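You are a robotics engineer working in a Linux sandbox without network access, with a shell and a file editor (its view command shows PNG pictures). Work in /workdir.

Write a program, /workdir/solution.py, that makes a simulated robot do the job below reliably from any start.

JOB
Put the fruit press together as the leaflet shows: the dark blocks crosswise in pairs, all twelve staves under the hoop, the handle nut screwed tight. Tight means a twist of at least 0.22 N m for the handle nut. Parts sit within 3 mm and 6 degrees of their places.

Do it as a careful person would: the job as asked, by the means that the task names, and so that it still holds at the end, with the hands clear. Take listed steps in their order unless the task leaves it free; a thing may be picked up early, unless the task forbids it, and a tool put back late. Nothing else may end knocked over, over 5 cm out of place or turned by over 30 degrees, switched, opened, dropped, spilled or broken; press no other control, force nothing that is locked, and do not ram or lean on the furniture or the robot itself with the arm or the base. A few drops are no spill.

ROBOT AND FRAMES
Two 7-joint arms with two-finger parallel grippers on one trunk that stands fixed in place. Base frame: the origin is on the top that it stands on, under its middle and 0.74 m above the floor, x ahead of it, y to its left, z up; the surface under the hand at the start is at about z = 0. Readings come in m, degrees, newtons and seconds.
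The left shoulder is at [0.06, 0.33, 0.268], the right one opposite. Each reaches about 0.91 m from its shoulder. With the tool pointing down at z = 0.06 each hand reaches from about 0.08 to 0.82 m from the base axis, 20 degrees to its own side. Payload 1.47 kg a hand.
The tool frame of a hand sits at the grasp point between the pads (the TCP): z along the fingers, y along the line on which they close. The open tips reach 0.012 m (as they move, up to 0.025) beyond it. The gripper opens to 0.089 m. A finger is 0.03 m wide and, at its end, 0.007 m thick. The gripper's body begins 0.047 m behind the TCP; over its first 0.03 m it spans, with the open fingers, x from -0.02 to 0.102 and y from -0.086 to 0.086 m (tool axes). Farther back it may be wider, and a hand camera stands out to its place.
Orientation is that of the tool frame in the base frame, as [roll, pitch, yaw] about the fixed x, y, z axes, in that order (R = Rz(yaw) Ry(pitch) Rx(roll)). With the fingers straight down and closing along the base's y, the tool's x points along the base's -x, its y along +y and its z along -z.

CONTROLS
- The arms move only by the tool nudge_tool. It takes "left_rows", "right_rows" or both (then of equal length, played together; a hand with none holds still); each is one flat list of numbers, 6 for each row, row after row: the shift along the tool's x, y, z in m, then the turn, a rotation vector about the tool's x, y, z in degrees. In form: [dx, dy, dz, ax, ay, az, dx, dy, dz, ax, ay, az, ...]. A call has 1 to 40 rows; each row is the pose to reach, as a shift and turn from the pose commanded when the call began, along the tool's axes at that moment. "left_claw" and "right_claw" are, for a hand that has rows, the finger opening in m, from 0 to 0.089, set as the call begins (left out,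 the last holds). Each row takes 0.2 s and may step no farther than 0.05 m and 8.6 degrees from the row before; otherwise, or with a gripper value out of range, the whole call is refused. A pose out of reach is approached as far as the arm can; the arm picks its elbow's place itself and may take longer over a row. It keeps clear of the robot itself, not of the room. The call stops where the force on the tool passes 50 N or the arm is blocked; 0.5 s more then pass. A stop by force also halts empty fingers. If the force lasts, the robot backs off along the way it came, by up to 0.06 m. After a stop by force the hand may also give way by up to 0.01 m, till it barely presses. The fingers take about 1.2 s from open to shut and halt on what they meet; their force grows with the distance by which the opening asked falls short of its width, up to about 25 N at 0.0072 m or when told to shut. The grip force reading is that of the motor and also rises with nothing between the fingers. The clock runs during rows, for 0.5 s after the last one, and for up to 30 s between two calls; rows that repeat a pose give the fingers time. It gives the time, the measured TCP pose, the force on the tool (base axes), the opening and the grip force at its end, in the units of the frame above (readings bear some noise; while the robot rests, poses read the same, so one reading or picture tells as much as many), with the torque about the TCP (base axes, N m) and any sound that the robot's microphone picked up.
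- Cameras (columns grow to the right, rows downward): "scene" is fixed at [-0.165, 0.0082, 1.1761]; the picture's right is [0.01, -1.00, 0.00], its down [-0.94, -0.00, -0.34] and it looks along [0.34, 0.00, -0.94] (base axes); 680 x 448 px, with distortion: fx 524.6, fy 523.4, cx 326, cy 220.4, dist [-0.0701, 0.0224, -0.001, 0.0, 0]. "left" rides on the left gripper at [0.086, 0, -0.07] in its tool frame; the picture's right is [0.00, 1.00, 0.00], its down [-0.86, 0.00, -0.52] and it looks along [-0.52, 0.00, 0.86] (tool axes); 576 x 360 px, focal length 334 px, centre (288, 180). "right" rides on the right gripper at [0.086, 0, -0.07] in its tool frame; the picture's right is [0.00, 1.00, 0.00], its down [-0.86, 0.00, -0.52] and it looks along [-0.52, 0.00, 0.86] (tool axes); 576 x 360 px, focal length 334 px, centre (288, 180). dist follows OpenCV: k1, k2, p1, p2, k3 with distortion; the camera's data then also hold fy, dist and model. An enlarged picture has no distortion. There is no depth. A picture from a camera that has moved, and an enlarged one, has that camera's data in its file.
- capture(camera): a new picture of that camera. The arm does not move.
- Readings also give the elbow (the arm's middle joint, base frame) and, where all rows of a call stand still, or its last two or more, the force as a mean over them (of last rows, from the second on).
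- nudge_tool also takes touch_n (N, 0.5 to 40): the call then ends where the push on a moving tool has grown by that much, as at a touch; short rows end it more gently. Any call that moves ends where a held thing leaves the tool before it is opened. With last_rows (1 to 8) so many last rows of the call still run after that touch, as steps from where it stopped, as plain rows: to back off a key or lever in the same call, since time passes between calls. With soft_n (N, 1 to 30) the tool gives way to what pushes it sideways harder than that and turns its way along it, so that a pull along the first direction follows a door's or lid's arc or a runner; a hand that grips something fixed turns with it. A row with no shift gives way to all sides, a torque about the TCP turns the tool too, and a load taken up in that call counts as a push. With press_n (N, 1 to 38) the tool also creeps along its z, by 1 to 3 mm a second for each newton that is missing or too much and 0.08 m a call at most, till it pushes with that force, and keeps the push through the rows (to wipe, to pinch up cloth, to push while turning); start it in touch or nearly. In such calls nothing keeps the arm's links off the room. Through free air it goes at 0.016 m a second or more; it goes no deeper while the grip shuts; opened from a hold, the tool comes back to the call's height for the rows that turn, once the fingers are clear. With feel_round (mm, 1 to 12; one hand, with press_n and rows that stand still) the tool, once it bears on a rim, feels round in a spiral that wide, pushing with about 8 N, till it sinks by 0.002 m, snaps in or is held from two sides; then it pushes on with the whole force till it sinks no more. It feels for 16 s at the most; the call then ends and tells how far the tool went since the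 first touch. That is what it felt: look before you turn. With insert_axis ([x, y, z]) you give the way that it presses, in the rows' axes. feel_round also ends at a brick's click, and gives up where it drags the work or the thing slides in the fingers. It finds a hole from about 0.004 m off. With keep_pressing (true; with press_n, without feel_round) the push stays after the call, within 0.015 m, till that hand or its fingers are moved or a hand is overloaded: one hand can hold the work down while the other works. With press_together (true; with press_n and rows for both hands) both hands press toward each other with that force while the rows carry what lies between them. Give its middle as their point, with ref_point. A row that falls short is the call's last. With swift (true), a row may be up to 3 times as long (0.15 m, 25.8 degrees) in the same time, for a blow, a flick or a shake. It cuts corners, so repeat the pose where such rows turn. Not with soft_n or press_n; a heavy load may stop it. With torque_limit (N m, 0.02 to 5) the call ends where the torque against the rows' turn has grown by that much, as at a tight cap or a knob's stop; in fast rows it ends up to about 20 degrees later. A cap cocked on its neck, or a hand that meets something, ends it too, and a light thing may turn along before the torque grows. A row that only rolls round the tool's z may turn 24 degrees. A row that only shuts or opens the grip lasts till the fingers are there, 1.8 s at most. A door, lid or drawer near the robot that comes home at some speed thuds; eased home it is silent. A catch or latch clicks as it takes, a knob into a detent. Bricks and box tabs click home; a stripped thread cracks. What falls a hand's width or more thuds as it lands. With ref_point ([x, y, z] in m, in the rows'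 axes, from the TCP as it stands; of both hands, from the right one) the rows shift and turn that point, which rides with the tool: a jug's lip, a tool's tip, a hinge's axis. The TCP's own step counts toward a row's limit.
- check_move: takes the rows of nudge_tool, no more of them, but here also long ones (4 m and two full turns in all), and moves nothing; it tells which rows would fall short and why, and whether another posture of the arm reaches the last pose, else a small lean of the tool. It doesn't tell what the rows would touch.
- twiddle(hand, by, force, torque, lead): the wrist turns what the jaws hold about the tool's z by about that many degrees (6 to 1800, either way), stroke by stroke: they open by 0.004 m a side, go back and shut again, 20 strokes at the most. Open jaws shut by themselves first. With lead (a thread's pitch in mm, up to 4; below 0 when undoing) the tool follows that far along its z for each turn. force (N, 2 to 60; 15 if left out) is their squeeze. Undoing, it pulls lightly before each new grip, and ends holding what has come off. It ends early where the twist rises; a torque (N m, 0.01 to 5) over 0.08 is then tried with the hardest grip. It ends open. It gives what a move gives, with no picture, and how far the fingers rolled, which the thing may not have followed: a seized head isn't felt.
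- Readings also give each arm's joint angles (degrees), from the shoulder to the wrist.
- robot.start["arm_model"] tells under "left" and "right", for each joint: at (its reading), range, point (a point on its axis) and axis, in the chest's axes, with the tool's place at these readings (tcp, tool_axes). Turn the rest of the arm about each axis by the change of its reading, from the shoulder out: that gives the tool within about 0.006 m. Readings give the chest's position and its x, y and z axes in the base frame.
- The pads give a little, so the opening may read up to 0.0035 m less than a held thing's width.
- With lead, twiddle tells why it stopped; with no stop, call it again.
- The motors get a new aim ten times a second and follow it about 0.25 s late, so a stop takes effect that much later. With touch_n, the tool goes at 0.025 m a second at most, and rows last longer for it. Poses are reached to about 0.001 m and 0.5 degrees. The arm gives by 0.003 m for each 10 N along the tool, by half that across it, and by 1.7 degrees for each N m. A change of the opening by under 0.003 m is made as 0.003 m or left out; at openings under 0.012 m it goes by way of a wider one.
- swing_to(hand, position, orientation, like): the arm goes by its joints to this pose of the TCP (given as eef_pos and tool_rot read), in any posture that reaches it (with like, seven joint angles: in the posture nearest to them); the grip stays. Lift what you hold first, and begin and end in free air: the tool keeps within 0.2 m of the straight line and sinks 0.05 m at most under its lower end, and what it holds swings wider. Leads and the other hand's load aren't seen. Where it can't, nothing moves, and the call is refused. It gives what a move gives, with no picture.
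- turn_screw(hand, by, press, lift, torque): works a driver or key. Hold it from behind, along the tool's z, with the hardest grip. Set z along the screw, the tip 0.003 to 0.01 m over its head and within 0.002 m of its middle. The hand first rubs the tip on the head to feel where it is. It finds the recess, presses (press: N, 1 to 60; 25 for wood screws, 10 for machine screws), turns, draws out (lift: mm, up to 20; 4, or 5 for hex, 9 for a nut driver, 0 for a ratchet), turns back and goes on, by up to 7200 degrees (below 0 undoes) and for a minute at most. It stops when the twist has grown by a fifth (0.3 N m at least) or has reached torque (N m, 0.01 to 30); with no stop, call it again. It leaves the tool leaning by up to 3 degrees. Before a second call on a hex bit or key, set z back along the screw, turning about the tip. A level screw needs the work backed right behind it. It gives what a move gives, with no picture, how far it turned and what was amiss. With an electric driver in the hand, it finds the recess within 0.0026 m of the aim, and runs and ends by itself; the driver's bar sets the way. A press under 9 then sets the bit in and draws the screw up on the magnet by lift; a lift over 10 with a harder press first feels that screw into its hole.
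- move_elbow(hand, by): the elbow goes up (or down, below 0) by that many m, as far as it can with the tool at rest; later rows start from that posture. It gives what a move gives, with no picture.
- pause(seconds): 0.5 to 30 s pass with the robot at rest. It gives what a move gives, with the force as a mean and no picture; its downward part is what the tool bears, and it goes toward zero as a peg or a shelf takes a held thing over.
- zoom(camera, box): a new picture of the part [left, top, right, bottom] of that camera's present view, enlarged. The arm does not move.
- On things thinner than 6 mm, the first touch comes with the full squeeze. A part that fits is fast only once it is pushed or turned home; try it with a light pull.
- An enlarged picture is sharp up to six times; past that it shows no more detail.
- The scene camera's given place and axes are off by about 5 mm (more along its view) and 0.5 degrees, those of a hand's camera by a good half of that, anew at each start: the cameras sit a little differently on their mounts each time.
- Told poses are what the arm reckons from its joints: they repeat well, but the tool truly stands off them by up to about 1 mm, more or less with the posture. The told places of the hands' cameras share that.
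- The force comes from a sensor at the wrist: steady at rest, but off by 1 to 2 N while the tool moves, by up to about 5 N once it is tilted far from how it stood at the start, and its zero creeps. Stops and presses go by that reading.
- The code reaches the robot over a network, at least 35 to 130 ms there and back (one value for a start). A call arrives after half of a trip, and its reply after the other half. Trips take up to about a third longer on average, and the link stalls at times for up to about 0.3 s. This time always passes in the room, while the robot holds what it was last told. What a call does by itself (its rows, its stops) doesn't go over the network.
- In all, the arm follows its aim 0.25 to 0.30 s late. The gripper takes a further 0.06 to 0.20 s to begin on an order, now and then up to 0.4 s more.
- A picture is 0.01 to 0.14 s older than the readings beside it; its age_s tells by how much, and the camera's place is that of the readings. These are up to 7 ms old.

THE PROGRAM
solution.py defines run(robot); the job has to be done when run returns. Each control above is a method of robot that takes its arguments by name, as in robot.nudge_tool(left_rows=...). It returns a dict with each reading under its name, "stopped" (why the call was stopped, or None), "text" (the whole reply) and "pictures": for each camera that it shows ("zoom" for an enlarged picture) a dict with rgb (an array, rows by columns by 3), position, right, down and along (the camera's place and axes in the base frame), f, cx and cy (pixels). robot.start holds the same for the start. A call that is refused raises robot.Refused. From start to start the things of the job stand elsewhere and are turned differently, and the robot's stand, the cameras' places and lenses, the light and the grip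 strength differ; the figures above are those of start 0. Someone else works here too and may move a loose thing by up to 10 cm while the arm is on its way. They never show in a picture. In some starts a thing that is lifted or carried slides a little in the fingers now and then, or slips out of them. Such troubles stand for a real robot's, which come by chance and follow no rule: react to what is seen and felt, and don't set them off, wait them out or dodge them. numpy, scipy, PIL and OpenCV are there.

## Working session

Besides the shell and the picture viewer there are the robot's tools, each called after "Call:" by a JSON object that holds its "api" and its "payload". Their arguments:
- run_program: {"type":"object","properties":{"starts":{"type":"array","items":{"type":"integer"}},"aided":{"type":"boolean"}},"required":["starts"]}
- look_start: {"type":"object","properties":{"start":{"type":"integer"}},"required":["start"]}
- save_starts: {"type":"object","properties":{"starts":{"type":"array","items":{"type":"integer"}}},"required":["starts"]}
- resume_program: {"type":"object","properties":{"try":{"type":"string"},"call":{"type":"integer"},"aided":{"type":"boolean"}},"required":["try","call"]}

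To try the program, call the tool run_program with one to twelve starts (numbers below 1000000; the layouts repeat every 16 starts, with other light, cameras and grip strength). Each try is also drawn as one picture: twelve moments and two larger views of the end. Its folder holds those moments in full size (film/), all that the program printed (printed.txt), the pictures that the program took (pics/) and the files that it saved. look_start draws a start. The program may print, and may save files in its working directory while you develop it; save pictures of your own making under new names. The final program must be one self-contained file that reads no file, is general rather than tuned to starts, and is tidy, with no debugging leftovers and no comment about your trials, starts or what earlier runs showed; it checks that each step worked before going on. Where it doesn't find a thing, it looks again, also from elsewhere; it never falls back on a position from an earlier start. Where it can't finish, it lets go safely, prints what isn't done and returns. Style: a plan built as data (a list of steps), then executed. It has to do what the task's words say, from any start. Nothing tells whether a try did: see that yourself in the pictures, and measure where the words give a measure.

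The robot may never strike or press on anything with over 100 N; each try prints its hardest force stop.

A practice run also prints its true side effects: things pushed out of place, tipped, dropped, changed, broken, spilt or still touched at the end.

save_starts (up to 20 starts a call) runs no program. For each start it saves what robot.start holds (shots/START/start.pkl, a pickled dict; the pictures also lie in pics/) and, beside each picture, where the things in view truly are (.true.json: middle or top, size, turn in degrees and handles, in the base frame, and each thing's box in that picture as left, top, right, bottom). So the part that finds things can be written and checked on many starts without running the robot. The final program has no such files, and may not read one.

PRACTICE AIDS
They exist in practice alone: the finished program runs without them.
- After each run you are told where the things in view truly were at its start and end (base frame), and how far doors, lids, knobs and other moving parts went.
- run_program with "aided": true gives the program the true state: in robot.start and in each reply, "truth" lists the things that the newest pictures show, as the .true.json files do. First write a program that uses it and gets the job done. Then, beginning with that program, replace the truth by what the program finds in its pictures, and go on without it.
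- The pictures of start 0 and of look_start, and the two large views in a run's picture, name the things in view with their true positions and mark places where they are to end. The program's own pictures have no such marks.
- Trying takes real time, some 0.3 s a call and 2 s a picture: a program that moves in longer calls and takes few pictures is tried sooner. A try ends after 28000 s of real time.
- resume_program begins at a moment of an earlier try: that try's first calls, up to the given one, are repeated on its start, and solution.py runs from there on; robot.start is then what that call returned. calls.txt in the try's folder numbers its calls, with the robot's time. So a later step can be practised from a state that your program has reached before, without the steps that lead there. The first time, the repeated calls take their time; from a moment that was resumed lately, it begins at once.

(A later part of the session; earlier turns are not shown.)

```bash
cd /workdir; cat src/70_work* src/80_plan*
```

```text
# ---------------------------------------------------------------- handling the parts

Grip = namedtuple("Grip", "pose width approach release")
Choice = namedtuple("Choice", "cost hand thing grip source goal")
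IN_FINGERS = np.array((0.002, 0.0004, 0.002, 0.5, 2.5, 0.5))
PAN_IN_PLACE = (0.002, 0.002, 0.0005, 0.15, 0.15, 0.5)
ON_SEAT = (0.002, 0.002, 0.0015, 0.5, 0.5, 2)
ON_SPINDLE = (0.0007, 0.0007, 0.002, 0.2, 0.2, 5)
BESIDE_SPINDLE = shift(-0.035, 0.02)
OVER_PRESS = 0.152
OVER_TABLE = 0.12
ATTEMPTS = 8
STROKE = 160
TIGHT = 0.4


def grip(tips, width, approach, release, heading=0.0, lean=0.0, corner=0.0):
    """A grip in a part's frame, with the finger tips (or a point aside from their middle) at a place."""
    pose = shift(*tips) @ pointing_down(heading, lean) @ shift(corner, 0, -tip_reach(width))
    return Grip(pose, width, approach, release)


GRIPS = {
    DISC: [grip((0, 0, DISC_THICKNESS + 0.0015), 0.028, 0.05, 0.042, lean=lean, corner=0.016) for lean in (40, 32)],
    BLOCK: [grip((0, 0, 0.008), 0.074, WIDE_OPEN, WIDE_OPEN, lean=lean) for lean in (12, -12)]
    + [grip((x, 0, 0.003), 0.074, WIDE_OPEN, WIDE_OPEN, lean=lean, corner=0.016 * np.sign(lean))
       for lean, x in ((28, 0.007), (-30, -0.007), (45, 0))],
    COLLAR: [grip((0, 0, 0.0112), 0.030, 0.052, 0.044)]
    + [grip((x, 0, 0.0112), 0.030, 0.052, 0.044, lean=lean, corner=0.016) for lean, x in ((30, 0.001), (45, 0))],
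    STAVE: [grip((0, 0, STAVE_LENGTH - 0.026), 0.010, 0.03, 0.02, heading=90)],
    HOOP: [grip((0.069, 0, 0.004), 0.020, 0.042, 0.03, heading=heading) for heading in (90, -90)],
    NUT: [grip((0, 0, 0.012), 0.030, 0.046, 0.042, heading=90)]}
TURNING_GRIP = grip((0, 0, 0.018), 0.030, 0.046, 0.044, heading=90)
# The nut is set down on its rim, as the fingers reach below it, and tips upright when they leave.
NUT_ON_RIM = shift(0.0135) @ turn(y=14) @ shift(-0.0135)
# Grips that bring a part to a better spot or set it upright, each list with the pose in which they leave it.
SHIFTS = {
    BLOCK: [(np.eye(4), [
        *[grip((0, 0, 0.004), 0.022, 0.044, 0.04, 90, lean, 0.016 * np.sign(lean)) for lean in (0, 25, -30, 45)],
        grip((0.0053, 0, 0.0167), 0.074, WIDE_OPEN, WIDE_OPEN, lean=55),
        grip((-0.0037, 0, 0.0183), 0.074, WIDE_OPEN, WIDE_OPEN, lean=-35)])],
    STAVE: [(np.eye(4), [
        *[grip((0.0035, 0, 0.075), 0.028, 0.048, 0.046, lean=lean, corner=0.016) for lean in (-45, -36)],
        grip((0.0035, 0, 0.075), 0.028, 0.048, 0.046, 180, 56, -0.016),
        grip((0, 0.010, 0.07), 0.010, 0.03, 0.03, 90, -45, 0.016)])],
    NUT: [(NUT_ON_RIM, [
        grip((0.0071, 0, 0.0174), 0.030, 0.046, 0.044, lean=-45, corner=0.016),
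        grip((0.0071, 0, 0.0129), 0.030, 0.046, 0.044, lean=-36, corner=0.016),
        grip((0.0065, 0, 0.0210), 0.030, 0.046, 0.044, 180, 54, -0.016)]),
        (LYING[NUT][0], [
            *[grip((0.012, 0, 0.021), 0.030, 0.046, 0.044, heading, lean, corner) for heading, lean, corner in (
                (0, -90, 0.013), (180, 90, -0.013), (0, -115, 0), (180, 115, 0))],
            *[Grip(shift(z=HUB_HEIGHT / 2) @ turn(y=-90) @ grip((0, 0, -0.011), HUB_HEIGHT, 0, 0, heading, lean, 0.016 * np.sign(lean)).pose,
                   HUB_HEIGHT, 0.062, 0.06) for heading in (90, -90) for lean in (0, 30, -30)]])]}


class Worker:
    """Takes parts up and puts them in their places."""

    def __init__(self, robot):
        self.rig = Rig(robot)
        self.room = Room(self.rig)
        self.choice = None
        self.setbacks = Counter()

    def approach(self, hand, start, pose, opening, spare=()):
        """The route by which the tool comes straight from start to a pose and rises again, if there is room for it."""
        rig, balls = self.rig, gripper_balls(opening)
        way = [pose + (start - pose) * part for part in (0, 0.25, 0.6, 1)] + [raised(pose, 0.03)]
        if tilt_of(pose) < 120 or any(rig.hand_gap(stop, opening, spare) < 0 for stop in way):
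            return None
        route = rig.route(hand, [start, pose, raised(pose, 0.1)], self.room.parking[rig.other(hand)].posture)
        gap = min(thing.gaps(carry(pose, balls[:, :3]), balls[:, 3]).min() for thing in rig.things if thing not in spare)
        return route and route._replace(cost=route.cost + 30 * max(0, 0.015 - gap))

    def route_to_take(self, hand, thing, hold, source):
        pose = source @ hold.pose
        return self.approach(hand, pose @ shift(z=-0.09), pose, hold.approach, [thing])

    def route_to_put(self, hand, thing, hold, goal, over):
        pose = goal @ hold.pose
        return self.approach(hand, raised(pose, over - goal[2, 3]), pose, hold.release, [thing])

    def choose(self, things, grips, goals, over):
        """The cheapest choice of hand, part, grip and goal, or None; the part comes down from the height over."""
        def best(options):
            return min(((route.cost + extra, *rest) for route, extra, *rest in options if route),
                       key=lambda option: option[0], default=None)

        choices = []
        for (rank, hold), hand in product(enumerate(grips), HANDS):
            extra = 0.1 * rank + 0.4 * (hand != self.room.at_work)
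            if all(choice.cost > extra + 0.5 for choice in choices):
                start = best((self.route_to_take(hand, thing, hold, pose), self.setbacks[hand, thing, id(hold)], thing, pose)
                             for thing in things for pose in alike(thing.shape, thing.pose))
                end = start and best((self.route_to_put(hand, start[1], hold, goal, over), 0, goal) for goal in goals)
                if end:
                    choices.append(Choice(start[0] + end[0] + extra, hand, start[1], hold, start[2], end[1]))
        return min(choices, key=lambda choice: choice.cost, default=None)

    def examine(self, hand, thing, spread=(0.003, 0.003, 0.0003, 0.3, 0.3, 3)):
        """Look at a thing from where the hand is and correct its pose."""
        group = self.room.group_of(thing)
        whole, others = joined(group), [other for other in self.rig.things if other not in group]
        view = self.rig.picture(hand, whole.middle, whole.shape.radius + 0.015)
        match = refit(whole, view, spread, FROM_NEAR, others)
        note("examine", thing.shape.name, show(inverse(whole.pose) @ match.pose), np.round(match[1:], 2))
        if not believable(match, 0.2):
            raise Trouble(f"the {thing.shape.name} is not where it was")
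        self.room.move_group(group, match.pose)

    def close_on(self, hand, thing, hold):
        width = self.rig.claw(hand, 0)
        if not -0.005 < width - hold.width < 0.003:
            raise Trouble(f"the fingers missed the {thing.shape.name}")
        return width

    def pick(self, choice):
        rig, hand, thing, hold = self.rig, choice.hand, choice.thing, choice.grip
        self.choice, thing.pose = choice, choice.source
        self.room.call_on(hand)
        if abs(rig.opening(hand) - hold.approach) > 0.004:
            rig.claw(hand, hold.approach)
        rig.travel(self.route_to_take(hand, thing, hold, thing.pose))
        self.examine(hand, thing)
        pose = thing.pose @ hold.pose
        rig.glide(hand, pose @ shift(z=-0.045))
        rig.glide(hand, pose, step=0.005, touch_n=8)
        self.examine(hand, thing)
        width = self.close_on(hand, thing, hold)
        in_hand = inverse(rig.pose(hand)) @ thing.pose
        rig.load[hand] = Load(thing, shift(y=(inverse(hold.pose) - in_hand)[1, 3]) @ in_hand, width)
        rig.things.remove(thing)
        rig.glide(hand, raised(pose, 0.025), step=0.008)
        rig.glide(hand, raised(pose, 0.12))

    def look_at_load(self, hand):
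        """See how the held part sits in the fingers. It counts as having slid only if that fits the picture better."""
        rig, load = self.rig, self.rig.load[hand]
        view = rig.picture(hand)

        def fit(slid, spread):
            thing = Thing(load.thing.shape, view.tool @ slid @ load.in_hand)
            return refit(thing, view, spread, (0.003, 0.002, 0.001, 0.0006, 0.0004), rig.things, view.tool)

        def better(one, other):
            return other if other.edges > one.edges + 0.06 else one

        match = better(fit(np.eye(4), IN_FINGERS / 4), fit(np.eye(4), IN_FINGERS))
        if match.edges < 0.8:
            slides = product((-0.006, 0, 0.006), (-0.006, 0, 0.006, 0.012), (-12, 0, 12))
            match = better(match, max((fit(shift(x, 0, z) @ turn(y=angle), IN_FINGERS) for x, z, angle in slides), key=merit))
        note("in hand", show(inverse(view.tool @ load.in_hand) @ match.pose), np.round(match[1:], 2), off(load.thing, match.pose))
        load.thing.pose = match.pose
        rig.load[hand] = load._replace(in_hand=inverse(view.tool) @ match.pose)
        return view

    def pan_in(self, view, others=()):
        """The pan's pose as this view has it, or None if it doesn't show there."""
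        pan = self.room.pan
        match = refit(pan, view, PAN_IN_PLACE, (0.003, 0.002, 0.001, 0.001), self.rig.things + list(others))
        note("pan", show(inverse(pan.pose) @ match.pose), np.round(match[1:], 2))
        if believable(match, 0.04):
            self.room.move_pan(levelled(match.pose))
            return match.pose
        return None

    def aim(self, choice, seat):
        """From over the press, the tool pose at which the held part is on its seat."""
        rig, room, hand, thing = self.rig, self.room, choice.hand, choice.thing
        for _ in range(2):
            route = self.route_to_put(hand, thing, choice.grip, room.pan.pose @ seat, OVER_PRESS)
            rig.travel(route)
            if thing.shape is NUT:
                rig.glide(hand, route.poses[0] @ BESIDE_SPINDLE)
            pan = self.pan_in(self.look_at_load(hand), [thing])
            if pan is not None:
                return pan @ seat
            room.seek(hand, room.pan)
        raise Trouble("the pan does not show")

    def lower(self, hand, goal):
        """Let the held part down to a pose, pushing gently, and tell how far it stays above it."""
        rig = self.rig
        pose = goal @ inverse(rig.load[hand].in_hand)
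        for step, push in ((0.004, 5), (0.002, 8), (0.002, 10)):
            rig.slide(hand, raised(pose, -0.005), step=step, touch_n=push)
            short = rig.pose(hand)[2, 3] - pose[2, 3]
            note("lower", show(inverse(goal) @ rig.pose(hand) @ rig.load[hand].in_hand), rig.force(hand))
            if short < 0.003:
                break
        return short

    def let_go(self, hand, opening):
        rig, load = self.rig, self.rig.load[hand]
        load.thing.pose, rig.load[hand] = rig.pose(hand) @ load.in_hand, None
        rig.things.append(load.thing)
        rig.claw(hand, opening)

    def rise(self, hand, height=0.17):
        """Go straight up till the whole gripper is at least that high."""
        rig = self.rig
        lowest = carry(rig.pose(hand), gripper_balls(rig.opening(hand))[:, :3])[:, 2].min()
        if lowest < height:
            rig.slide(hand, raised(rig.pose(hand), height - lowest))

    def set_down(self, choice):
        """Put the held part on the table or in its rack. The nut is let down from its rim by drawing the fingers aside."""
        rig, hand, hold, goal = self.rig, choice.hand, choice.grip, choice.goal
        rig.travel(self.route_to_put(hand, choice.thing, hold, goal, OVER_TABLE))
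        self.look_at_load(hand)
        rig.settle(hand, raised(goal @ inverse(rig.load[hand].in_hand), 0.02))
        self.lower(hand, goal)
        self.let_go(hand, hold.release)
        choice.thing.pose = goal
        if choice.thing.shape is NUT and 5 < tilt_of(goal) < 30:
            choice.thing.pose = levelled(goal)
            rig.slide(hand, shift(*levelled(goal)[:3, :3] @ (-0.016, 0, 0.002)) @ rig.pose(hand), step=0.002)
        rig.slide(hand, rig.pose(hand) @ shift(z=-0.04), step=0.01)
        self.rise(hand)

    def shift_part(self, things):
        """Bring one of the things to a free spot and, if that can be done, upright."""
        shape = things[0].shape
        for rest, grips in SHIFTS.get(shape, []) + [(np.eye(4), GRIPS[shape])]:
            for thing in things:
                for spot in self.room.free_spots(thing):
                    choice = self.choose([thing], grips, [spot @ turn(z=angle) @ rest for angle in range(0, 360, 45)], OVER_TABLE)
                    if choice:
                        note("== shift", shape.name, choice.hand, round(choice.cost, 2), [hold is choice.grip for hold in grips].index(True))
                        self.pick(choice)
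                        return self.set_down(choice)
        raise Trouble(f"no hand can get at the {shape.name}")

    def insert(self, choice, seat, mouth):
        """Put the held part on its seat in the press; it first meets something at the height mouth."""
        rig, hand, thing = self.rig, choice.hand, choice.thing
        for allowed in (0.004, 0.004, 0.006):
            goal = self.aim(choice, seat)
            in_hand = rig.load[hand].in_hand
            rig.settle(hand, raised(goal, OVER_PRESS - 0.005 - seat[2, 3]) @ inverse(in_hand))
            rig.settle(hand, raised(goal, mouth + 0.008 - seat[2, 3]) @ inverse(in_hand))
            self.look_at_load(hand)
            rig.settle(hand, raised(goal, mouth + 0.005 - seat[2, 3]) @ inverse(rig.load[hand].in_hand))
            if self.lower(hand, goal) < allowed:
                self.let_go(hand, choice.grip.release)
                thing.pose = self.room.pan.pose @ seat
                return self.rise(hand)
            rig.glide(hand, raised(rig.pose(hand), OVER_PRESS - (rig.pose(hand) @ rig.load[hand].in_hand)[2, 3]))
        raise Trouble(f"the {thing.shape.name} does not go down to its seat")

    def check_seat(self, hand, thing, seat):
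        """Make sure that a part lies on its seat, with a closer look if the first leaves a doubt."""
        rig, room = self.rig, self.room
        for closer in (False, True):
            view = room.look(hand, thing.middle, 0.26, elevations=(65, 80), radius=0.11) if closer else rig.picture(hand)
            pan = self.pan_in(view)
            goal = (room.pan.pose if pan is None else pan) @ seat
            match = refit(Thing(thing.shape, goal), view, ON_SEAT, FROM_NEAR, [other for other in rig.things if other is not thing])
            miss = twist_of(inverse(goal) @ match.pose)
            note("placed", show(pose_of(miss)), np.round(match[1:], 2), off(thing, goal))
            if believable(match, 0.15) and np.linalg.norm(miss[:3]) < 0.002 + 0.0004 * closer and np.linalg.norm(miss[3:]) < 4:
                thing.pose, room.seated[thing] = room.pan.pose @ seat, seat
                return
        thing.pose = match.pose if believable(match, 0.15) else thing.pose
        raise Trouble(f"the {thing.shape.name} is off its seat")

    def free_hand(self):
        """Put back what the hand still holds, and get it out from among the things."""
        rig, choice = self.rig, self.choice
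        hand = choice.hand
        if rig.load[hand]:
            self.rise(hand)
            self.set_down(choice._replace(goal=choice.source))
        elif rig.opening(hand) < choice.grip.release - 0.004:
            rig.claw(hand, choice.grip.release)
        self.rise(hand)

    def persist(self, work, *arguments):
        """Do a piece of work till it tells that it is done; after trouble, find the part again first."""
        lost, last = False, "it took too many moves"
        for _ in range(ATTEMPTS):
            try:
                if lost:
                    self.free_hand()
                    self.room.seek(self.choice.hand, self.choice.thing, [self.choice.source, self.choice.goal])
                    lost = False
                if work(*arguments):
                    return
            except Trouble as trouble:
                note("TROUBLE", trouble)
                lost, last = self.choice is not None, trouble
                if lost:
                    self.setbacks[self.choice.hand, self.choice.thing, id(self.choice.grip)] += 0.4
        raise Trouble(last)

    def try_to_fit(self, shape, seats, mouth):
        room = self.room
        taken = [seat[:3, 3] for thing, seat in room.seated.items() if thing.shape is shape]
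        free = [seat for seat in seats if all(np.linalg.norm(seat[:3, 3] - place) > 0.005 for place in taken)]
        goals = [room.pan.pose @ seat @ turn(z=angle) for seat in free
                 for angle in range(0, 360, 30 if shape is NUT else shape.period or 30)]
        things = [thing for thing in room.loose(shape) if room.in_pan(thing)] or room.loose(shape)
        self.choice = None
        choice = self.choose(things, GRIPS[shape], goals, OVER_PRESS)
        if choice is None:
            self.shift_part(things)
            return False
        note("==", shape.name, choice.hand, round(choice.cost, 2), [hold is choice.grip for hold in GRIPS[shape]].index(True))
        seat = inverse(room.pan.pose) @ choice.goal
        self.pick(choice)
        self.insert(choice, seat, mouth)
        self.check_seat(choice.hand, choice.thing, seat)
        return True

    def fit(self, shape, seats, mouth):
        """Put one part of a shape on a free one of the seats."""
        self.persist(self.try_to_fit, shape, seats, mouth)

    def look_at_nut(self, hand, nut):
        """Find how high the nut stands on the spindle and where its handle points, and give that height."""
        rig, room = self.rig, self.room
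        view = rig.picture(hand)
        self.pan_in(view)
        others = [thing for thing in rig.things if thing is not nut]
        match = max((refit(Thing(NUT, nut.pose @ turn(z=angle)), view, ON_SPINDLE, FROM_NEAR, others)
                     for angle in range(0, 180, 10)), key=merit)
        note("nut", show(inverse(nut.pose) @ match.pose), np.round(match[1:], 2), round(match.pose[2, 3], 4))
        if not believable(match):
            raise Trouble("the nut does not show on the spindle")
        room.seated[nut] = shift(z=match.pose[2, 3]) @ turn(z=heading_of(match.pose) - heading_of(room.pan.pose))
        room.move_pan(room.pan.pose)
        return match.pose[2, 3]

    def turn_nut(self, hand, nut, angle):
        """Grip the nut anew and turn it clockwise by an angle, or till it resists. Give the twist that it then bears."""
        def roll(angles, **options):
            rows = [(0.0, 0.0, 0.0, 0.0, 0.0, part) for part in angles]
            return rig.command("nudge_tool", **{hand + "_rows": np.ravel(rows).tolist()}, **options)

        rig, hold = self.rig, TURNING_GRIP
        starts = [pose @ hold.pose for pose in alike(NUT, nut.pose)]
        route = cheapest(rig.route(hand, [raised(start, 0.055)] + [start @ turn(z=part) for part in spaced(0, angle, 45)])
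                         for start in starts)
        rig.travel(route)
        rig.glide(hand, route.poses[1], step=0.005, touch_n=8)
        unloaded = rig.state[hand + "_torque"][2]
        self.close_on(hand, nut, hold)
        twist = 0.0
        if roll([*spaced(0, angle, 6), angle], press_n=4, torque_limit=TIGHT)["stopped"] and angle > 0:
            for _ in range(15):
                twist = roll([1, 2, 2, 2, 2])[hand + "_torque"][2] - unloaded
                note("twist", round(twist, 2))
                if twist > TIGHT:
                    break
        note("stroke", rig.force(hand), rig.posture(hand)[6])
        self.room.seated[nut] = shift(z=-THREAD_PITCH * angle / 360 * (twist == 0)) @ self.room.seated[nut]
        self.room.move_pan(self.room.pan.pose)
        rig.claw(hand, hold.release)
        rig.glide(hand, raised(rig.pose(hand), 0.055))
        return twist

    def try_to_tighten(self, height):
        """A nut that binds above that height is eased back before it is turned on."""
        hand, nut, twist = self.choice.hand, self.choice.thing, 0.0
        for _ in range(20):
            if self.look_at_nut(hand, nut) < height + 0.004 and twist > TIGHT:
                print(f"The handle nut is down and bore a twist of {twist:.2f} N m.")
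                return True
            twist = self.turn_nut(hand, nut, -STROKE if twist > TIGHT else STROKE)
        raise Trouble("the nut does not come tight")

    def tighten(self, height):
        """Screw the nut, which was just put on, down to a height."""
        self.persist(self.try_to_tighten, height)

    def take_stock(self):
        self.room.take_stock()

    def stand_clear(self):
        for route in self.room.parking.values():
            self.rig.travel(route)

    def give_up(self):
        """Leave nothing in the fingers and the hands clear, as far as that can be done."""
        def lay_down():
            for hand, load in self.rig.load.items():
                if load:
                    self.rig.slide(hand, raised(self.rig.pose(hand), -self.rig.pose(hand)[2, 3]), touch_n=5)
                    self.let_go(hand, self.choice.grip.release)
                    self.rise(hand)

        for remedy in (self.free_hand, lay_down, self.stand_clear)[0 if self.choice else 2:]:
            try:
                remedy()
            except Trouble as trouble:
                print(f"While letting go: {trouble}.")


# ---------------------------------------------------------------- the job

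Step = namedtuple("Step", "text action arguments")


def build_plan():
    """The steps in the leaflet's order. Seats are poses in the pan's frame, whose x points along the spout."""
    def fit(text, shape, seats, mouth):
        return [Step(text if len(seats) == 1 else f"{text} ({count} of {len(seats)})", Worker.fit, (shape, seats, mouth))
                for count in range(1, len(seats) + 1)]

    def pair(heading, height):
        return [turn(z=heading) @ shift(side * BLOCK_OFFSET, 0, height) for side in (-1, 1)]

    lower_pair = FLOOR + DISC_THICKNESS
    upper_pair = lower_pair + BLOCK_HEIGHT
    collar = upper_pair + BLOCK_HEIGHT
    slots = [turn(z=angle) @ shift(SLOT_RADIUS, 0, FLOOR) for angle in range(0, 360, 30)]
    stave_tops = FLOOR + STAVE_LENGTH
    return [
        Step("find the pan and the parts", Worker.take_stock, ()),
        *fit("put the oak disc on the spindle", DISC, [shift(z=FLOOR)], SPINDLE_TOP),
        *fit("lay a dark block on the disc", BLOCK, pair(0, lower_pair), lower_pair + 0.01),
        *fit("lay a dark block crosswise on the first pair", BLOCK, pair(90, upper_pair), upper_pair + 0.01),
        *fit("put the red collar on the spindle", COLLAR, [shift(z=collar)], SPINDLE_TOP),
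        *fit("stand a stave in its slot", STAVE, slots, RIB_TOP + 0.0015),
        *fit("put the hoop over the staves", HOOP, [shift(z=stave_tops - HOOP_DEPTH)], stave_tops + 0.002),
        *fit("set the handle nut on the spindle", NUT, [shift(z=THREAD_START)], SPINDLE_TOP),
        Step("screw the handle nut tight", Worker.tighten, (collar + COLLAR_HEIGHT,)),
        Step("take the hands clear", Worker.stand_clear, ())]


def run(robot):
    worker, plan = Worker(robot), build_plan()
    for index, step in enumerate(plan):
        note("STEP", index, step.text, checkpoint(worker, index))
        try:
            step.action(worker, *step.arguments)
        except Trouble as trouble:
            print(f"Could not {step.text}: {trouble}.")
            worker.give_up()
            print("Not done: " + "; ".join(left.text for left in plan[index:]) + ".")
            return
    print("The press is put together.")
```

```bash
cd /workdir; cat dev/lib.py dev/note.py dev/state.py dev/rec.py dev/p_r.py dev/full.sh dev/resume.sh dev/mk.sh dev/pics.py
```

```text
"""offline helpers: load the sources, replay records"""
import pickle,glob,sys,time,os,json
import numpy as np, cv2
np.set_printoptions(precision=4,suppress=True,linewidth=200)
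def source(ns,upto='99'):
    for f in sorted(glob.glob('/workdir/src/*.py')):
        if os.path.basename(f)[:2]<=upto: exec(compile(open(f).read(),f,'exec'),ns)
def record(run):
    out=[];f=open(run+'/calls.pkl','rb')
    while True:
        try: out.append(pickle.load(f))
        except EOFError: return out
def decode(rep):
    if isinstance(rep,dict) and rep.get('pictures'):
        rep=dict(rep);rep['pictures']={c:{a:(cv2.imdecode(np.frombuffer(b,np.uint8),1) if a=='rgb' else b) for a,b in p.items()} for c,p in rep['pictures'].items()}
    return rep
class Stub:
    class Refused(Exception): pass
    def __init__(s,start): s.start=start
def views_of(ns,run,start=True):
    rec=record(run);rig=ns['Rig'](Stub(decode(rec[0][2])));vs=[]
    if start: vs=[ns['View'](rig,h,rig.robot.start['pictures'][h]) for h in('left','right')]
    for v in vs: v.n=0
    for n,(name,k,rep) in enumerate(rec[1:],1):
        if not isinstance(rep,dict): continue
        if 'left_eef_pos' in rep: rig.state=rep
        if name in('capture','zoom'):
            vs.append(ns['View'](rig,k['camera'],decode(rep)['pictures']['zoom' if name=='zoom' else k['camera']]));vs[-1].n=n
    return rig,vs
def truth(layout): return json.load(open(f'/workdir/shots/{layout%16}/pics/000_scene.true.json'))['things']
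def draw(view,things,others=(),sc=1,label=''):
    im=cv2.resize(np.clip(view.rgb[:,:,::-1],0,255).astype(np.uint8),None,fx=sc,fy=sc,interpolation=cv2.INTER_CUBIC)
    for t in things:
        o=view.outline(t,others)
        for u in (view.project(o.points)+.5)*sc:
            if 0<=u[0]<im.shape[1]-1 and 0<=u[1]<im.shape[0]-1: im[int(u[1]),int(u[0])]=(0,255,0); im[int(u[1]),int(u[0])+1]=(0,255,0)
    cv2.putText(im,label,(4,14),0,.5,(0,255,255),1)
    return im
def sheet(ims,cols,out='/workdir/tmp/a.png'):
    ims=list(ims)
    while len(ims)%cols: ims.append(ims[0]*0)
    cv2.imwrite(out,np.vstack([np.hstack(ims[i:i+cols]) for i in range(0,len(ims),cols)]))
class End(BaseException): pass
class Replay:
    """gives the recorded replies in their order"""
    class Refused(Exception): pass
    def __init__(s,run,upto=10**9):
        s.rec=record(run);s.start=decode(s.rec[0][2]);s.i=0;s.n=0;s.upto=upto
    def __getattr__(s,name):
        def call(**k):
            s.i+=1
            if s.i>=len(s.rec) or s.n>=s.upto or s.rec[s.i][0]!=name:
                print('replay ends at',s.n,'asked',name,'had',s.rec[s.i][0] if s.i<len(s.rec) else None); raise End
            if isinstance(s.rec[s.i][2],str): raise s.Refused(s.rec[s.i][2])
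            s.n+=1; return decode(s.rec[s.i][2])
        return call
def calls(run,a=0,b=10**9):
    n=0
    for name,k,rep in record(run)[1:]:
        n+=isinstance(rep,dict)
        if not a<=n<=b: continue
        if isinstance(rep,str): print(n,name,'REFUSED',rep);continue
        h=k.get('hand') or k.get('camera') or ('left' if 'left_rows' in k else 'right')
        o={a:b for a,b in k.items() if not a.endswith('rows') and a not in('position','orientation','like','hand','camera')}
        if h+'_eef_pos' in rep and name not in('capture','zoom'): print(n,name[:5],h[0],o or '',rep[h+'_eef_pos'],rep[h+'_tool_rot'],'F',rep[h+'_contact_force'],'w',rep[h+'_opening'],rep['clock'],rep['stopped'] or '')
        else: print(n,name,h[0])
class Fake:
    """kinematic stand-in"""
    class Refused(Exception): pass
    def __init__(s,ns,L):
        s.ns=ns;s.start=pickle.load(open(f'/workdir/shots/{L}/start.pkl','rb'));s.st=dict(s.start);s.n=0
    def swing_to(s,hand,position,orientation,like):
        s.st=dict(s.st);s.st[hand+'_eef_pos']=position;s.st[hand+'_tool_rot']=orientation;s.st[hand+'_joint angles']=like;s.n+=1;return s.st
    def nudge_tool(s,**k):
        from scipy.spatial.transform import Rotation as R
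        s.st=dict(s.st);s.n+=1
        for h in('left','right'):
            if h+'_rows' in k:
                p0=s.rig.pose(h);q=s.rig.posture(h)[None]
                for row in np.reshape(k[h+'_rows'],(-1,6)):
                    p=p0@s.ns['pose_of'](row);q,ok=s.rig.arms[h].solve(p,q)
                s.st[h+'_eef_pos']=p[:3,3].tolist();s.st[h+'_tool_rot']=R.from_matrix(p[:3,:3]).as_euler('xyz',degrees=True).tolist();s.st[h+'_joint angles']=q[0].tolist()
                if h+'_claw' in k: s.st[h+'_opening']=k[h+'_claw']
        return s.st
def fake_room(ns,L):
    f=Fake(ns,L);rig=ns['Rig'](f);f.rig=rig;room=ns['Room'](rig);d=pickle.load(open(f'/workdir/tmp/room{L}.pkl','rb'))
    sh={ns[k].name:ns[k] for k in'PAN DISC BLOCK COLLAR STAVE HOOP NUT RACK LEAFLET UNSEEN CAMERA_POLE'.split()}
    rig.things[:]=[ns['Thing'](sh[n],p) for n,p in d['things']];rig.side_wall=d['side'];rig.far_wall=d['far']
    room.pan=[t for t in rig.things if t.shape is ns['PAN']][0];room.find_parking()
    return rig,room
def state_of(run,n=10**9):
    fs=sorted((int(f[:-4].split('_')[-1]),f) for f in glob.glob(run+'/state_*.pkl'))
    fs=[f for k,f in fs if k<=n] or [fs[0][1]]
    return pickle.load(open(fs[-1],'rb'))
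def shapes(ns): return {ns[k].name:ns[k] for k in'PAN DISC BLOCK COLLAR STAVE HOOP NUT RACK LEAFLET UNSEEN CAMERA_POLE'.split()}
def true_pose(ns,t,tool=None):
    """pose of an upright truth thing"""
    return ns['shift'](*t['centre'])@ns['turn'](z=t['yaw'])@ns['shift'](z=-t['size'][2]/2)
def held_views(ns,run):
    """(n, view, shape name, nominal in-hand pose by truth at the grip, truth entry, things)"""
    rec=record(run);rig=ns['Rig'](Stub(decode(rec[0][2])));d=state_of(run);rig.camera_error=d['err'];rig.table_colour=d['tc']
    n=0;held={};sh=shapes(ns);last=None
    for name,k,rep in rec[1:]:
        if not isinstance(rep,dict): continue
        n+=1
        if 'left_eef_pos' in rep: rig.state=rep
        for h in('left','right'):
            if h+'_claw' in k:
                held.pop(h,None)
                if k[h+'_claw']==0 and last:
                    tool=rig.pose(h);c=[t for t in last if t['name'] in('oak stave','dark press block')]
                    t=min(c,key=lambda t:np.linalg.norm(tool[:3,3]-t['centre']),default=None)
                    if t and np.linalg.norm(tool[:3,3]-t['centre'])<.06 and min(abs(rig.opening(h)-.01),abs(rig.opening(h)-.074))<.002:
                        p=true_pose(ns,t)
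                        if t['name']!='oak stave' and t['size'][0]>t['size'][1]: p=p@ns['turn'](z=90)
                        held[h]=(t['name'],np.linalg.inv(tool)@p)
        if name in('capture','zoom'):
            last=rep.get('truth');h=k['camera']
            if h in held and last:
                v=ns['View'](rig,h,decode(rep)['pictures']['zoom' if name=='zoom' else h]);v.n=n
                t=min([t for t in last if t['name']==held[h][0]],key=lambda t:np.linalg.norm(v.tool[:3,3]-t['centre']),default=None)
                if t and np.linalg.norm(v.tool[:3,3]-t['centre'])<.08:
                    things=[ns['Thing'](sh[a],p) for a,p,s in state_of(run,n)['things'] if s is not None or a=='pan']
                    yield n,v,held[h][0].split()[-1],held[h][1],t,things
def note(*a):
    print(f"[{getattr(globals().get('REC'),'n',0)+globals().get('N0',0)}]",*a)
def show(p):
    t=twist_of(p); return '('+' '.join(f'{v*1000:.1f}' for v in t[:3])+' | '+' '.join(f'{v:.1f}' for v in t[3:])+')'
def off(thing,pose=None):
    tr=getattr(globals().get('REC'),'truth',None)
    if not tr: return ''
    pose=thing.pose if pose is None else pose;m=carry(pose,thing.shape.middle)
    key={'collar':'plate','disc':'disc','nut':'nut','hoop':'hoop','block':'block','stave':'oak stave','pan':'pan','rack':'rack'}[thing.shape.name]
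    c=[t for t in tr if key in t['name'] and 'centre' in t]
    if not c: return 'T?'
    t=min(c,key=lambda t:np.linalg.norm(m-t['centre']));d=pose[:3,:3].T@(m-t['centre'])*1000
    return 'T[%.1f %.1f %.1f tilt %s/%.0f]'%(*d,t.get('tilt'),min(tilt_of(pose),180-tilt_of(pose)))
import pickle as _pk
_SH={s.name:s for s in (PAN,DISC,BLOCK,COLLAR,STAVE,HOOP,NUT,RACK,LEAFLET,UNSEEN,CAMERA_POLE)}
def save_state(w,step):
    rig,room=w.rig,w.room
    st={k:v for k,v in rig.robot.start.items() if k in('arm_model','chest position')} if not hasattr(rig,'_st') else rig._st
    d=dict(step=step,st=st,things=[(t.shape.name,t.pose,room.seated.get(t)) for t in rig.things],err=rig.camera_error,tc=rig.table_colour,side=rig.side_wall,far=rig.far_wall,at=room.at_work,park={h:tuple(r) for h,r in room.parking.items()})
    _pk.dump(d,open(f'state_{step:02d}_{REC.n+globals().get("N0",0)}.pkl','wb'))
def checkpoint(w,step):
    if step: save_state(w,step)
    return round(w.rig.state['clock'])
def load_state(robot,d):
    robot.start=dict(robot.start,**d['st']);robot.start['pictures']={h:dict(rgb=np.zeros((360,576,3)),f=334.,cx=288.,cy=180.) for h in HANDS}
    w=_Worker(robot);rig=w.rig;room=w.room;rig._st=d['st'];rig.things[:]=[]
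    for n,p,s in d['things']:
        rig.things.append(Thing(_SH[n],p))
        if s is not None: room.seated[rig.things[-1]]=s
    room.pan=[t for t in rig.things if t.shape is PAN][0];rig.camera_error=d['err'];rig.table_colour=d['tc'];rig.side_wall=d['side'];rig.far_wall=d['far'];room.at_work=d['at']
    room.parking={h:Route(*r) for h,r in d['park'].items()}
    for t in room.seated:
        if t.shape is NUT: w.choice=Choice(0,room.at_work,t,GRIPS[NUT][0],t.pose,t.pose)
    return w
_Worker=Worker


# ---- development only: record every call
import pickle as _pk, time as _time, traceback as _tb
class _Rec:
    def __init__(s, r):
        s._r = r; s.start = r.start; s.Refused = r.Refused; s.n = 0; s.truth = None; s.f = open('calls.pkl', 'wb'); s._dump('start', {}, r.start)
    def _dump(s, name, k, rep):
        if isinstance(rep, dict):
            rep = dict(rep)
            if rep.get('pictures'):
                rep['pictures'] = {c: {a: (cv2.imencode('.png', b)[1].tobytes() if a == 'rgb' else b) for a, b in p.items()} for c, p in rep['pictures'].items()}
        _pk.dump((name, k, rep), s.f); s.f.flush()
    def __getattr__(s, name):
        def call(**k):
            try: rep = getattr(s._r, name)(**k)
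            except s._r.Refused as e:
                s._dump(name, k, str(e)); raise
            s.n += 1; s._dump(name, k, rep); s.truth = rep.get('truth'); return rep
        return call
_run = run
def run(robot):
    global REC
    np.set_printoptions(precision=4, suppress=True, linewidth=200)
    REC = _Rec(robot); t = _time.time(); c = _time.process_time()
    try: _run(REC)
    except Exception: print(_tb.format_exc()[-1500:])
    print('calls', REC.n, 'real', round(_time.time() - t), 'cpu', round(_time.process_time() - c))
def run(robot):
    w=load_state(robot,STATE);plan=build_plan()
    for k in range(STATE['step'],globals().get('UPTO',len(plan))):
        note('STEP',k,plan[k].text,checkpoint(w,k));plan[k].action(w,*plan[k].arguments)
#!/bin/bash
cd /workdir; dev/mk.sh src/[1-8]* dev/note.py dev/state.py dev/rec.py
#!/bin/bash
# usage: resume.sh state.pkl files...
cd /workdir; st=$1; shift
python3 - "$st" > tmp/st.py <<'P'
import sys,base64
print("import pickle as _pk,base64 as _b\nSTATE=_pk.loads(_b.b64decode(%r))\nN0=%s"%(base64.b64encode(open(sys.argv[1],'rb').read()),sys.argv[1][:-4].split('_')[-1]))
P
cat "$@" tmp/st.py > solution.py; python3 -m py_compile solution.py
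#!/bin/bash
# usage: mk.sh files... (relative to /workdir)
cd /workdir; cat "$@" > solution.py; python3 -m py_compile solution.py
"""usage: pics.py run cols n1 n2 ... : montage of the pictures of those calls"""
import sys;sys.path.insert(0,'/workdir/dev')
from lib import *
run=sys.argv[1];cols=int(sys.argv[2]);want=list(map(int,sys.argv[3:]));ims={};n=0
for name,k,rep in record(run)[1:]:
    if not isinstance(rep,dict): continue
    n+=1
    if n in want and name in('capture','zoom'):
        im=decode(rep)['pictures']['zoom' if name=='zoom' else k['camera']]['rgb'][:,:,::-1].copy();im=cv2.resize(im,(576,360));cv2.putText(im,str(n),(4,16),0,.55,(0,255,255),1);ims[n]=im
sheet([ims[n] for n in want if n in ims],cols)
```

```bash
cd /workdir; cat > dev/note.py.new <<'E'
def note(*a):
    line=f"[{getattr(globals().get('REC'),'n',0)+globals().get('N0',0)}] "+' '.join(map(str,a))
    if 'REC' not in globals() or a[0]=='TROUBLE' or str(a[0]).startswith('== shift'): print(line)
    if 'REC' in globals():
        with open('notes.txt','a') as f: f.write(line+'\n')
E
tail -n +3 dev/note.py >> dev/note.py.new; mv dev/note.py.new dev/note.py
grep -n "" runs/021_start44/printed.txt | sed -n '/STEP 12/,$p' | cut -c1-170 | head -90; python3 dev/pics.py runs/021_start44 2 455 476 483 492
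```

```text
134:[335] STEP 12 stand a stave in its slot (6 of 12) 518
135:[335] == stave right 0.48 0
136:[338] examine stave (0.7 -1.6 -0.2 | -0.0 -0.1 0.0) [0.93 0.99 0.74]
137:[341] examine stave (-0.2 1.4 0.1 | -0.3 0.1 -0.0) [0.99 0.97 0.95]
138:[348] in hand (-0.0 -0.7 -0.1 | -0.4 -0.0 -0.0) [0.93 0.9  0.56] T[0.0 0.3 0.2 tilt 1/1]
139:[348] pan (-0.6 -0.2 -0.1 | -0.1 0.0 -0.0) [0.86 0.92 0.45]
140:[355] in hand (-0.1 -2.8 -1.7 | -2.3 -0.0 -0.0) [1.   0.77 0.3 ] T[-0.3 -0.6 -0.9 tilt 0/2]
141:[359] lower (0.3 -0.9 10.1 | -0.1 -0.1 0.2) [ 0.5 -0.1  1. ]
142:[360] lower (0.1 -1.5 -0.7 | -0.6 -0.1 0.2) [0.1 0.1 1.4]
143:[363] pan (0.1 0.2 0.0 | -0.0 -0.0 0.0) [0.84 0.95 0.36]
144:[363] placed (-0.2 -0.9 -0.0 | 0.1 0.0 0.3) [0.89 1.   0.63] T[0.5 -0.3 0.1 tilt 0/0]
145:[363] STEP 13 stand a stave in its slot (7 of 12) 554
146:[363] == stave right 0.49 0
147:[366] examine stave (0.9 -0.9 -0.0 | 0.2 -0.1 0.6) [0.92 0.99 0.7 ]
148:[369] examine stave (-0.1 -0.1 -0.7 | 0.1 -0.0 -0.1) [0.9  0.99 0.68]
149:[376] in hand (-0.2 0.2 0.2 | 0.1 0.0 -0.1) [0.96 0.91 0.57] T[0.3 -0.7 -0.9 tilt 0/0]
150:[376] pan (0.6 -0.0 0.0 | -0.0 0.1 -0.0) [0.81 0.98 0.44]
151:[382] in hand (0.1 0.1 -0.1 | 0.2 -0.0 0.0) [1.   0.91 0.58] T[-0.4 -0.1 0.1 tilt 0/0]
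152:[386] lower (0.0 0.3 -0.6 | -0.2 0.1 0.1) [-0.2 -0.8  0.8]
153:[389] pan (0.1 0.2 -0.2 | 0.0 0.1 0.0) [0.78 0.92 0.4 ]
154:[389] placed (0.1 0.5 0.5 | -0.0 0.2 -0.0) [0.92 0.98 1.  ] T[-0.1 -0.5 0.0 tilt 0/0]
155:[389] STEP 14 stand a stave in its slot (8 of 12) 587
156:[389] == stave right 0.58 0
157:[392] examine stave (0.1 0.6 -0.1 | -0.1 -0.0 0.0) [0.96 0.96 0.68]
158:[395] examine stave (-0.1 -0.2 0.2 | 0.2 0.1 0.0) [0.95 0.96 0.61]
159:[402] in hand (-0.2 -0.1 -0.3 | 0.4 0.1 -0.1) [0.94 0.95 0.6 ] T[0.1 -0.4 -0.2 tilt 1/0]
160:[402] pan (0.0 -0.5 -0.1 | 0.0 0.1 0.0) [0.82 0.74 0.38]
161:[409] in hand (-0.0 0.2 0.3 | -0.1 -0.0 -0.0) [0.75 0.8  0.3 ] T[-0.1 -0.2 -0.6 tilt 1/0]
162:[411] lower (0.4 -0.1 -0.6 | 0.0 -0.0 0.1) [ 0.  -0.5  0.7]
163:[414] pan (0.1 0.5 0.1 | 0.0 0.2 -0.1) [0.77 0.81 0.34]
164:[414] placed (0.8 -0.7 0.0 | 0.0 -0.5 0.6) [0.91 0.94 0.64] T[-0.6 -0.9 0.2 tilt 0/0]
165:[414] STEP 15 stand a stave in its slot (9 of 12) 621
166:[414] == stave left 1.01 0
167:[418] examine stave (1.0 0.7 0.1 | -0.5 -0.1 -0.7) [0.94 0.97 0.86]
168:[421] examine stave (-0.6 -1.0 -0.0 | -0.8 0.1 0.2) [0.89 0.95 0.83]
169:[426] in hand (-0.1 -0.2 -0.1 | -0.0 0.0 -0.0) [0.97 0.89 0.58] T[-1.0 -0.7 -1.0 tilt 0/1]
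170:[426] pan (-1.6 -0.4 -0.2 | -0.1 -0.0 -0.2) [0.81 0.91 0.36]
171:[431] in hand (-0.1 0.4 0.1 | 0.1 0.0 -0.0) [0.97 0.8  0.21] T[-0.3 -0.6 -0.9 tilt 1/0]
172:[433] lower (0.1 -0.1 -0.3 | -0.1 0.2 0.0) [-0.3  0.2 -0.5]
173:[436] pan (-0.1 -0.2 -0.1 | -0.1 -0.0 -0.2) [0.83 0.9  0.32]
174:[436] placed (-0.7 -1.5 0.1 | 0.1 0.4 0.9) [0.77 1.   0.59] T[-1.1 0.3 -0.1 tilt 0/0]
175:[436] STEP 16 stand a stave in its slot (10 of 12) 651
176:[436] == stave left 0.49 0
177:[439] examine stave (0.7 1.5 0.2 | 0.4 0.1 -0.2) [0.9  0.99 0.79]
178:[442] examine stave (-0.6 -1.3 0.5 | 0.4 0.1 -0.2) [0.95 0.97 0.73]
179:[449] in hand (-0.1 -0.3 -0.1 | -0.2 0.0 -0.0) [0.91 0.93 0.55] T[-0.6 -0.1 -0.3 tilt 1/1]
180:[449] pan (0.2 -0.3 -0.1 | -0.1 -0.0 0.1) [0.83 0.96 0.34]
181:[456] in hand (-0.0 0.1 -0.0 | 0.1 0.0 -0.0) [0.82 0.87 0.29] T[-0.0 0.6 -0.6 tilt 0/0]
182:[460] lower (0.4 0.6 -0.0 | 0.3 0.1 0.2) [-0.7 -0.2 -0.4]
183:[463] pan (-0.0 0.3 -0.0 | -0.1 -0.1 0.0) [0.83 0.94 0.3 ]
184:[463] placed (0.4 -0.9 0.0 | 0.1 -0.2 0.2) [0.84 1.   0.64] T[-0.7 0.1 -0.1 tilt 0/0]
185:[463] STEP 17 stand a stave in its slot (11 of 12) 683
186:[463] == stave left 0.53 0
187:[466] examine stave (0.7 1.0 0.0 | 0.1 -0.4 0.1) [0.85 0.84 0.97]
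188:[469] examine stave (-0.1 -0.9 0.1 | 0.7 0.0 0.0) [0.79 0.9  0.93]
189:[476] in hand (-0.8 -3.6 -0.7 | -3.1 0.1 -0.3) [0.89 0.8  0.6 ] T[-0.9 -1.7 6.3 tilt 1/3]
190:[476] pan (0.2 -0.2 -0.1 | -0.1 0.1 -0.2) [0.72 0.93 0.3 ]
191:[483] in hand (-0.1 -0.4 -0.0 | -0.3 0.0 -0.0) [0.92 0.8  0.6 ] T[-0.2 -1.6 8.8 tilt 2/0]
192:[487] lower (-0.2 -4.9 20.7 | -0.8 0.1 0.2) [-0.8 -0.4 -1.1]
193:[488] lower (-0.3 -4.4 20.5 | -0.7 0.1 0.2) [-0.4 -0.1 -1.1]
194:[489] lower (-0.7 -5.4 19.8 | -0.3 0.2 0.2) [-0.7 -0.1 -1.2]
195:[492] in hand (-0.1 0.2 -0.0 | -0.0 0.0 -0.0) [0.83 0.84 0.6 ] T[-0.4 -4.5 7.8 tilt 5/3]
196:[492] pan (0.0 -0.1 -0.2 | -0.1 0.1 -0.1) [0.68 0.94 0.3 ]
197:[499] in hand (-0.0 -0.1 0.0 | -0.2 0.0 -0.0) [0.59 0.62 0.6 ] T[-0.6 -22.5 -8.8 tilt 50/0]
198:[502] lower (-2.6 -1.5 2.0 | -0.0 0.8 0.3) [-3.1 -1.5 -1.2]
199:[505] pan (0.3 -0.4 -0.1 | -0.1 0.1 -0.0) [0.48 0.66 0.26]
200:[505] placed (0.7 -0.7 -0.2 | -0.1 0.1 -0.7) [0.66 0.35 1.  ] T[26.7 -1.1 29.0 tilt 90/0]
201:[507] pan (0.7 0.1 0.1 | -0.1 0.1 0.1) [0.58 0.86 0.33]
202:[507] placed (1.7 -0.0 -0.1 | -0.1 0.1 2.6) [0.47 0.26 0.92] T[26.7 -1.1 29.0 tilt 90/0]
203:[507] TROUBLE the stave is off its seat
204:[509] seek stave ['(231.0 7.5 -0.0 | 0.0 0.0 13.1)'] T[26.7 -1.1 29.0 tilt 90/0]
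205:[509] == stave left 1.17 0
206:[512] examine stave (0.5 -0.5 -0.0 | 0.0 0.0 1.4) [0.23 0.96 1.  ]
207:[512] TROUBLE the stave is not where it was
208:[515] seek stave ['(221.4 21.4 0.0 | -0.0 -0.0 15.2)', '(229.0 -19.7 14.0 | 14.6 -119.9 -119.9)'] T[-2.1 -26.7 -1.0 tilt 90/0]
209:[515] == stave right 1.19 0
210:[520] examine stave (1.6 -2.6 -0.0 | 0.0 -0.5 -0.1) [0.62 1.   0.83]
211:[523] examine stave (-0.1 -0.2 0.0 | -0.0 -0.7 1.2) [0.51 0.82 0.81]
212:[523] TROUBLE the stave is not where it was
213:[526] seek stave ['(228.3 -12.3 14.0 | 14.8 -119.8 -119.8)'] T[9.9 8.1 -1.1 tilt 90/0]
214:[526] TROUBLE no hand can get at the stave
215:[526] TROUBLE no hand can get at the stave
216:[526] TROUBLE no hand can get at the stave
217:[526] TROUBLE no hand can get at the stave
218:[526] TROUBLE no hand can get at the stave
219:Could not stand a stave in its slot (11 of 12): no hand can get at the stave.
220:Not done: stand a stave in its slot (11 of 12); stand a stave in its slot (12 of 12); put the hoop over the staves; set the handle nut on the spindle; screw the handl
221:calls 528 real 1169 cpu 138
```

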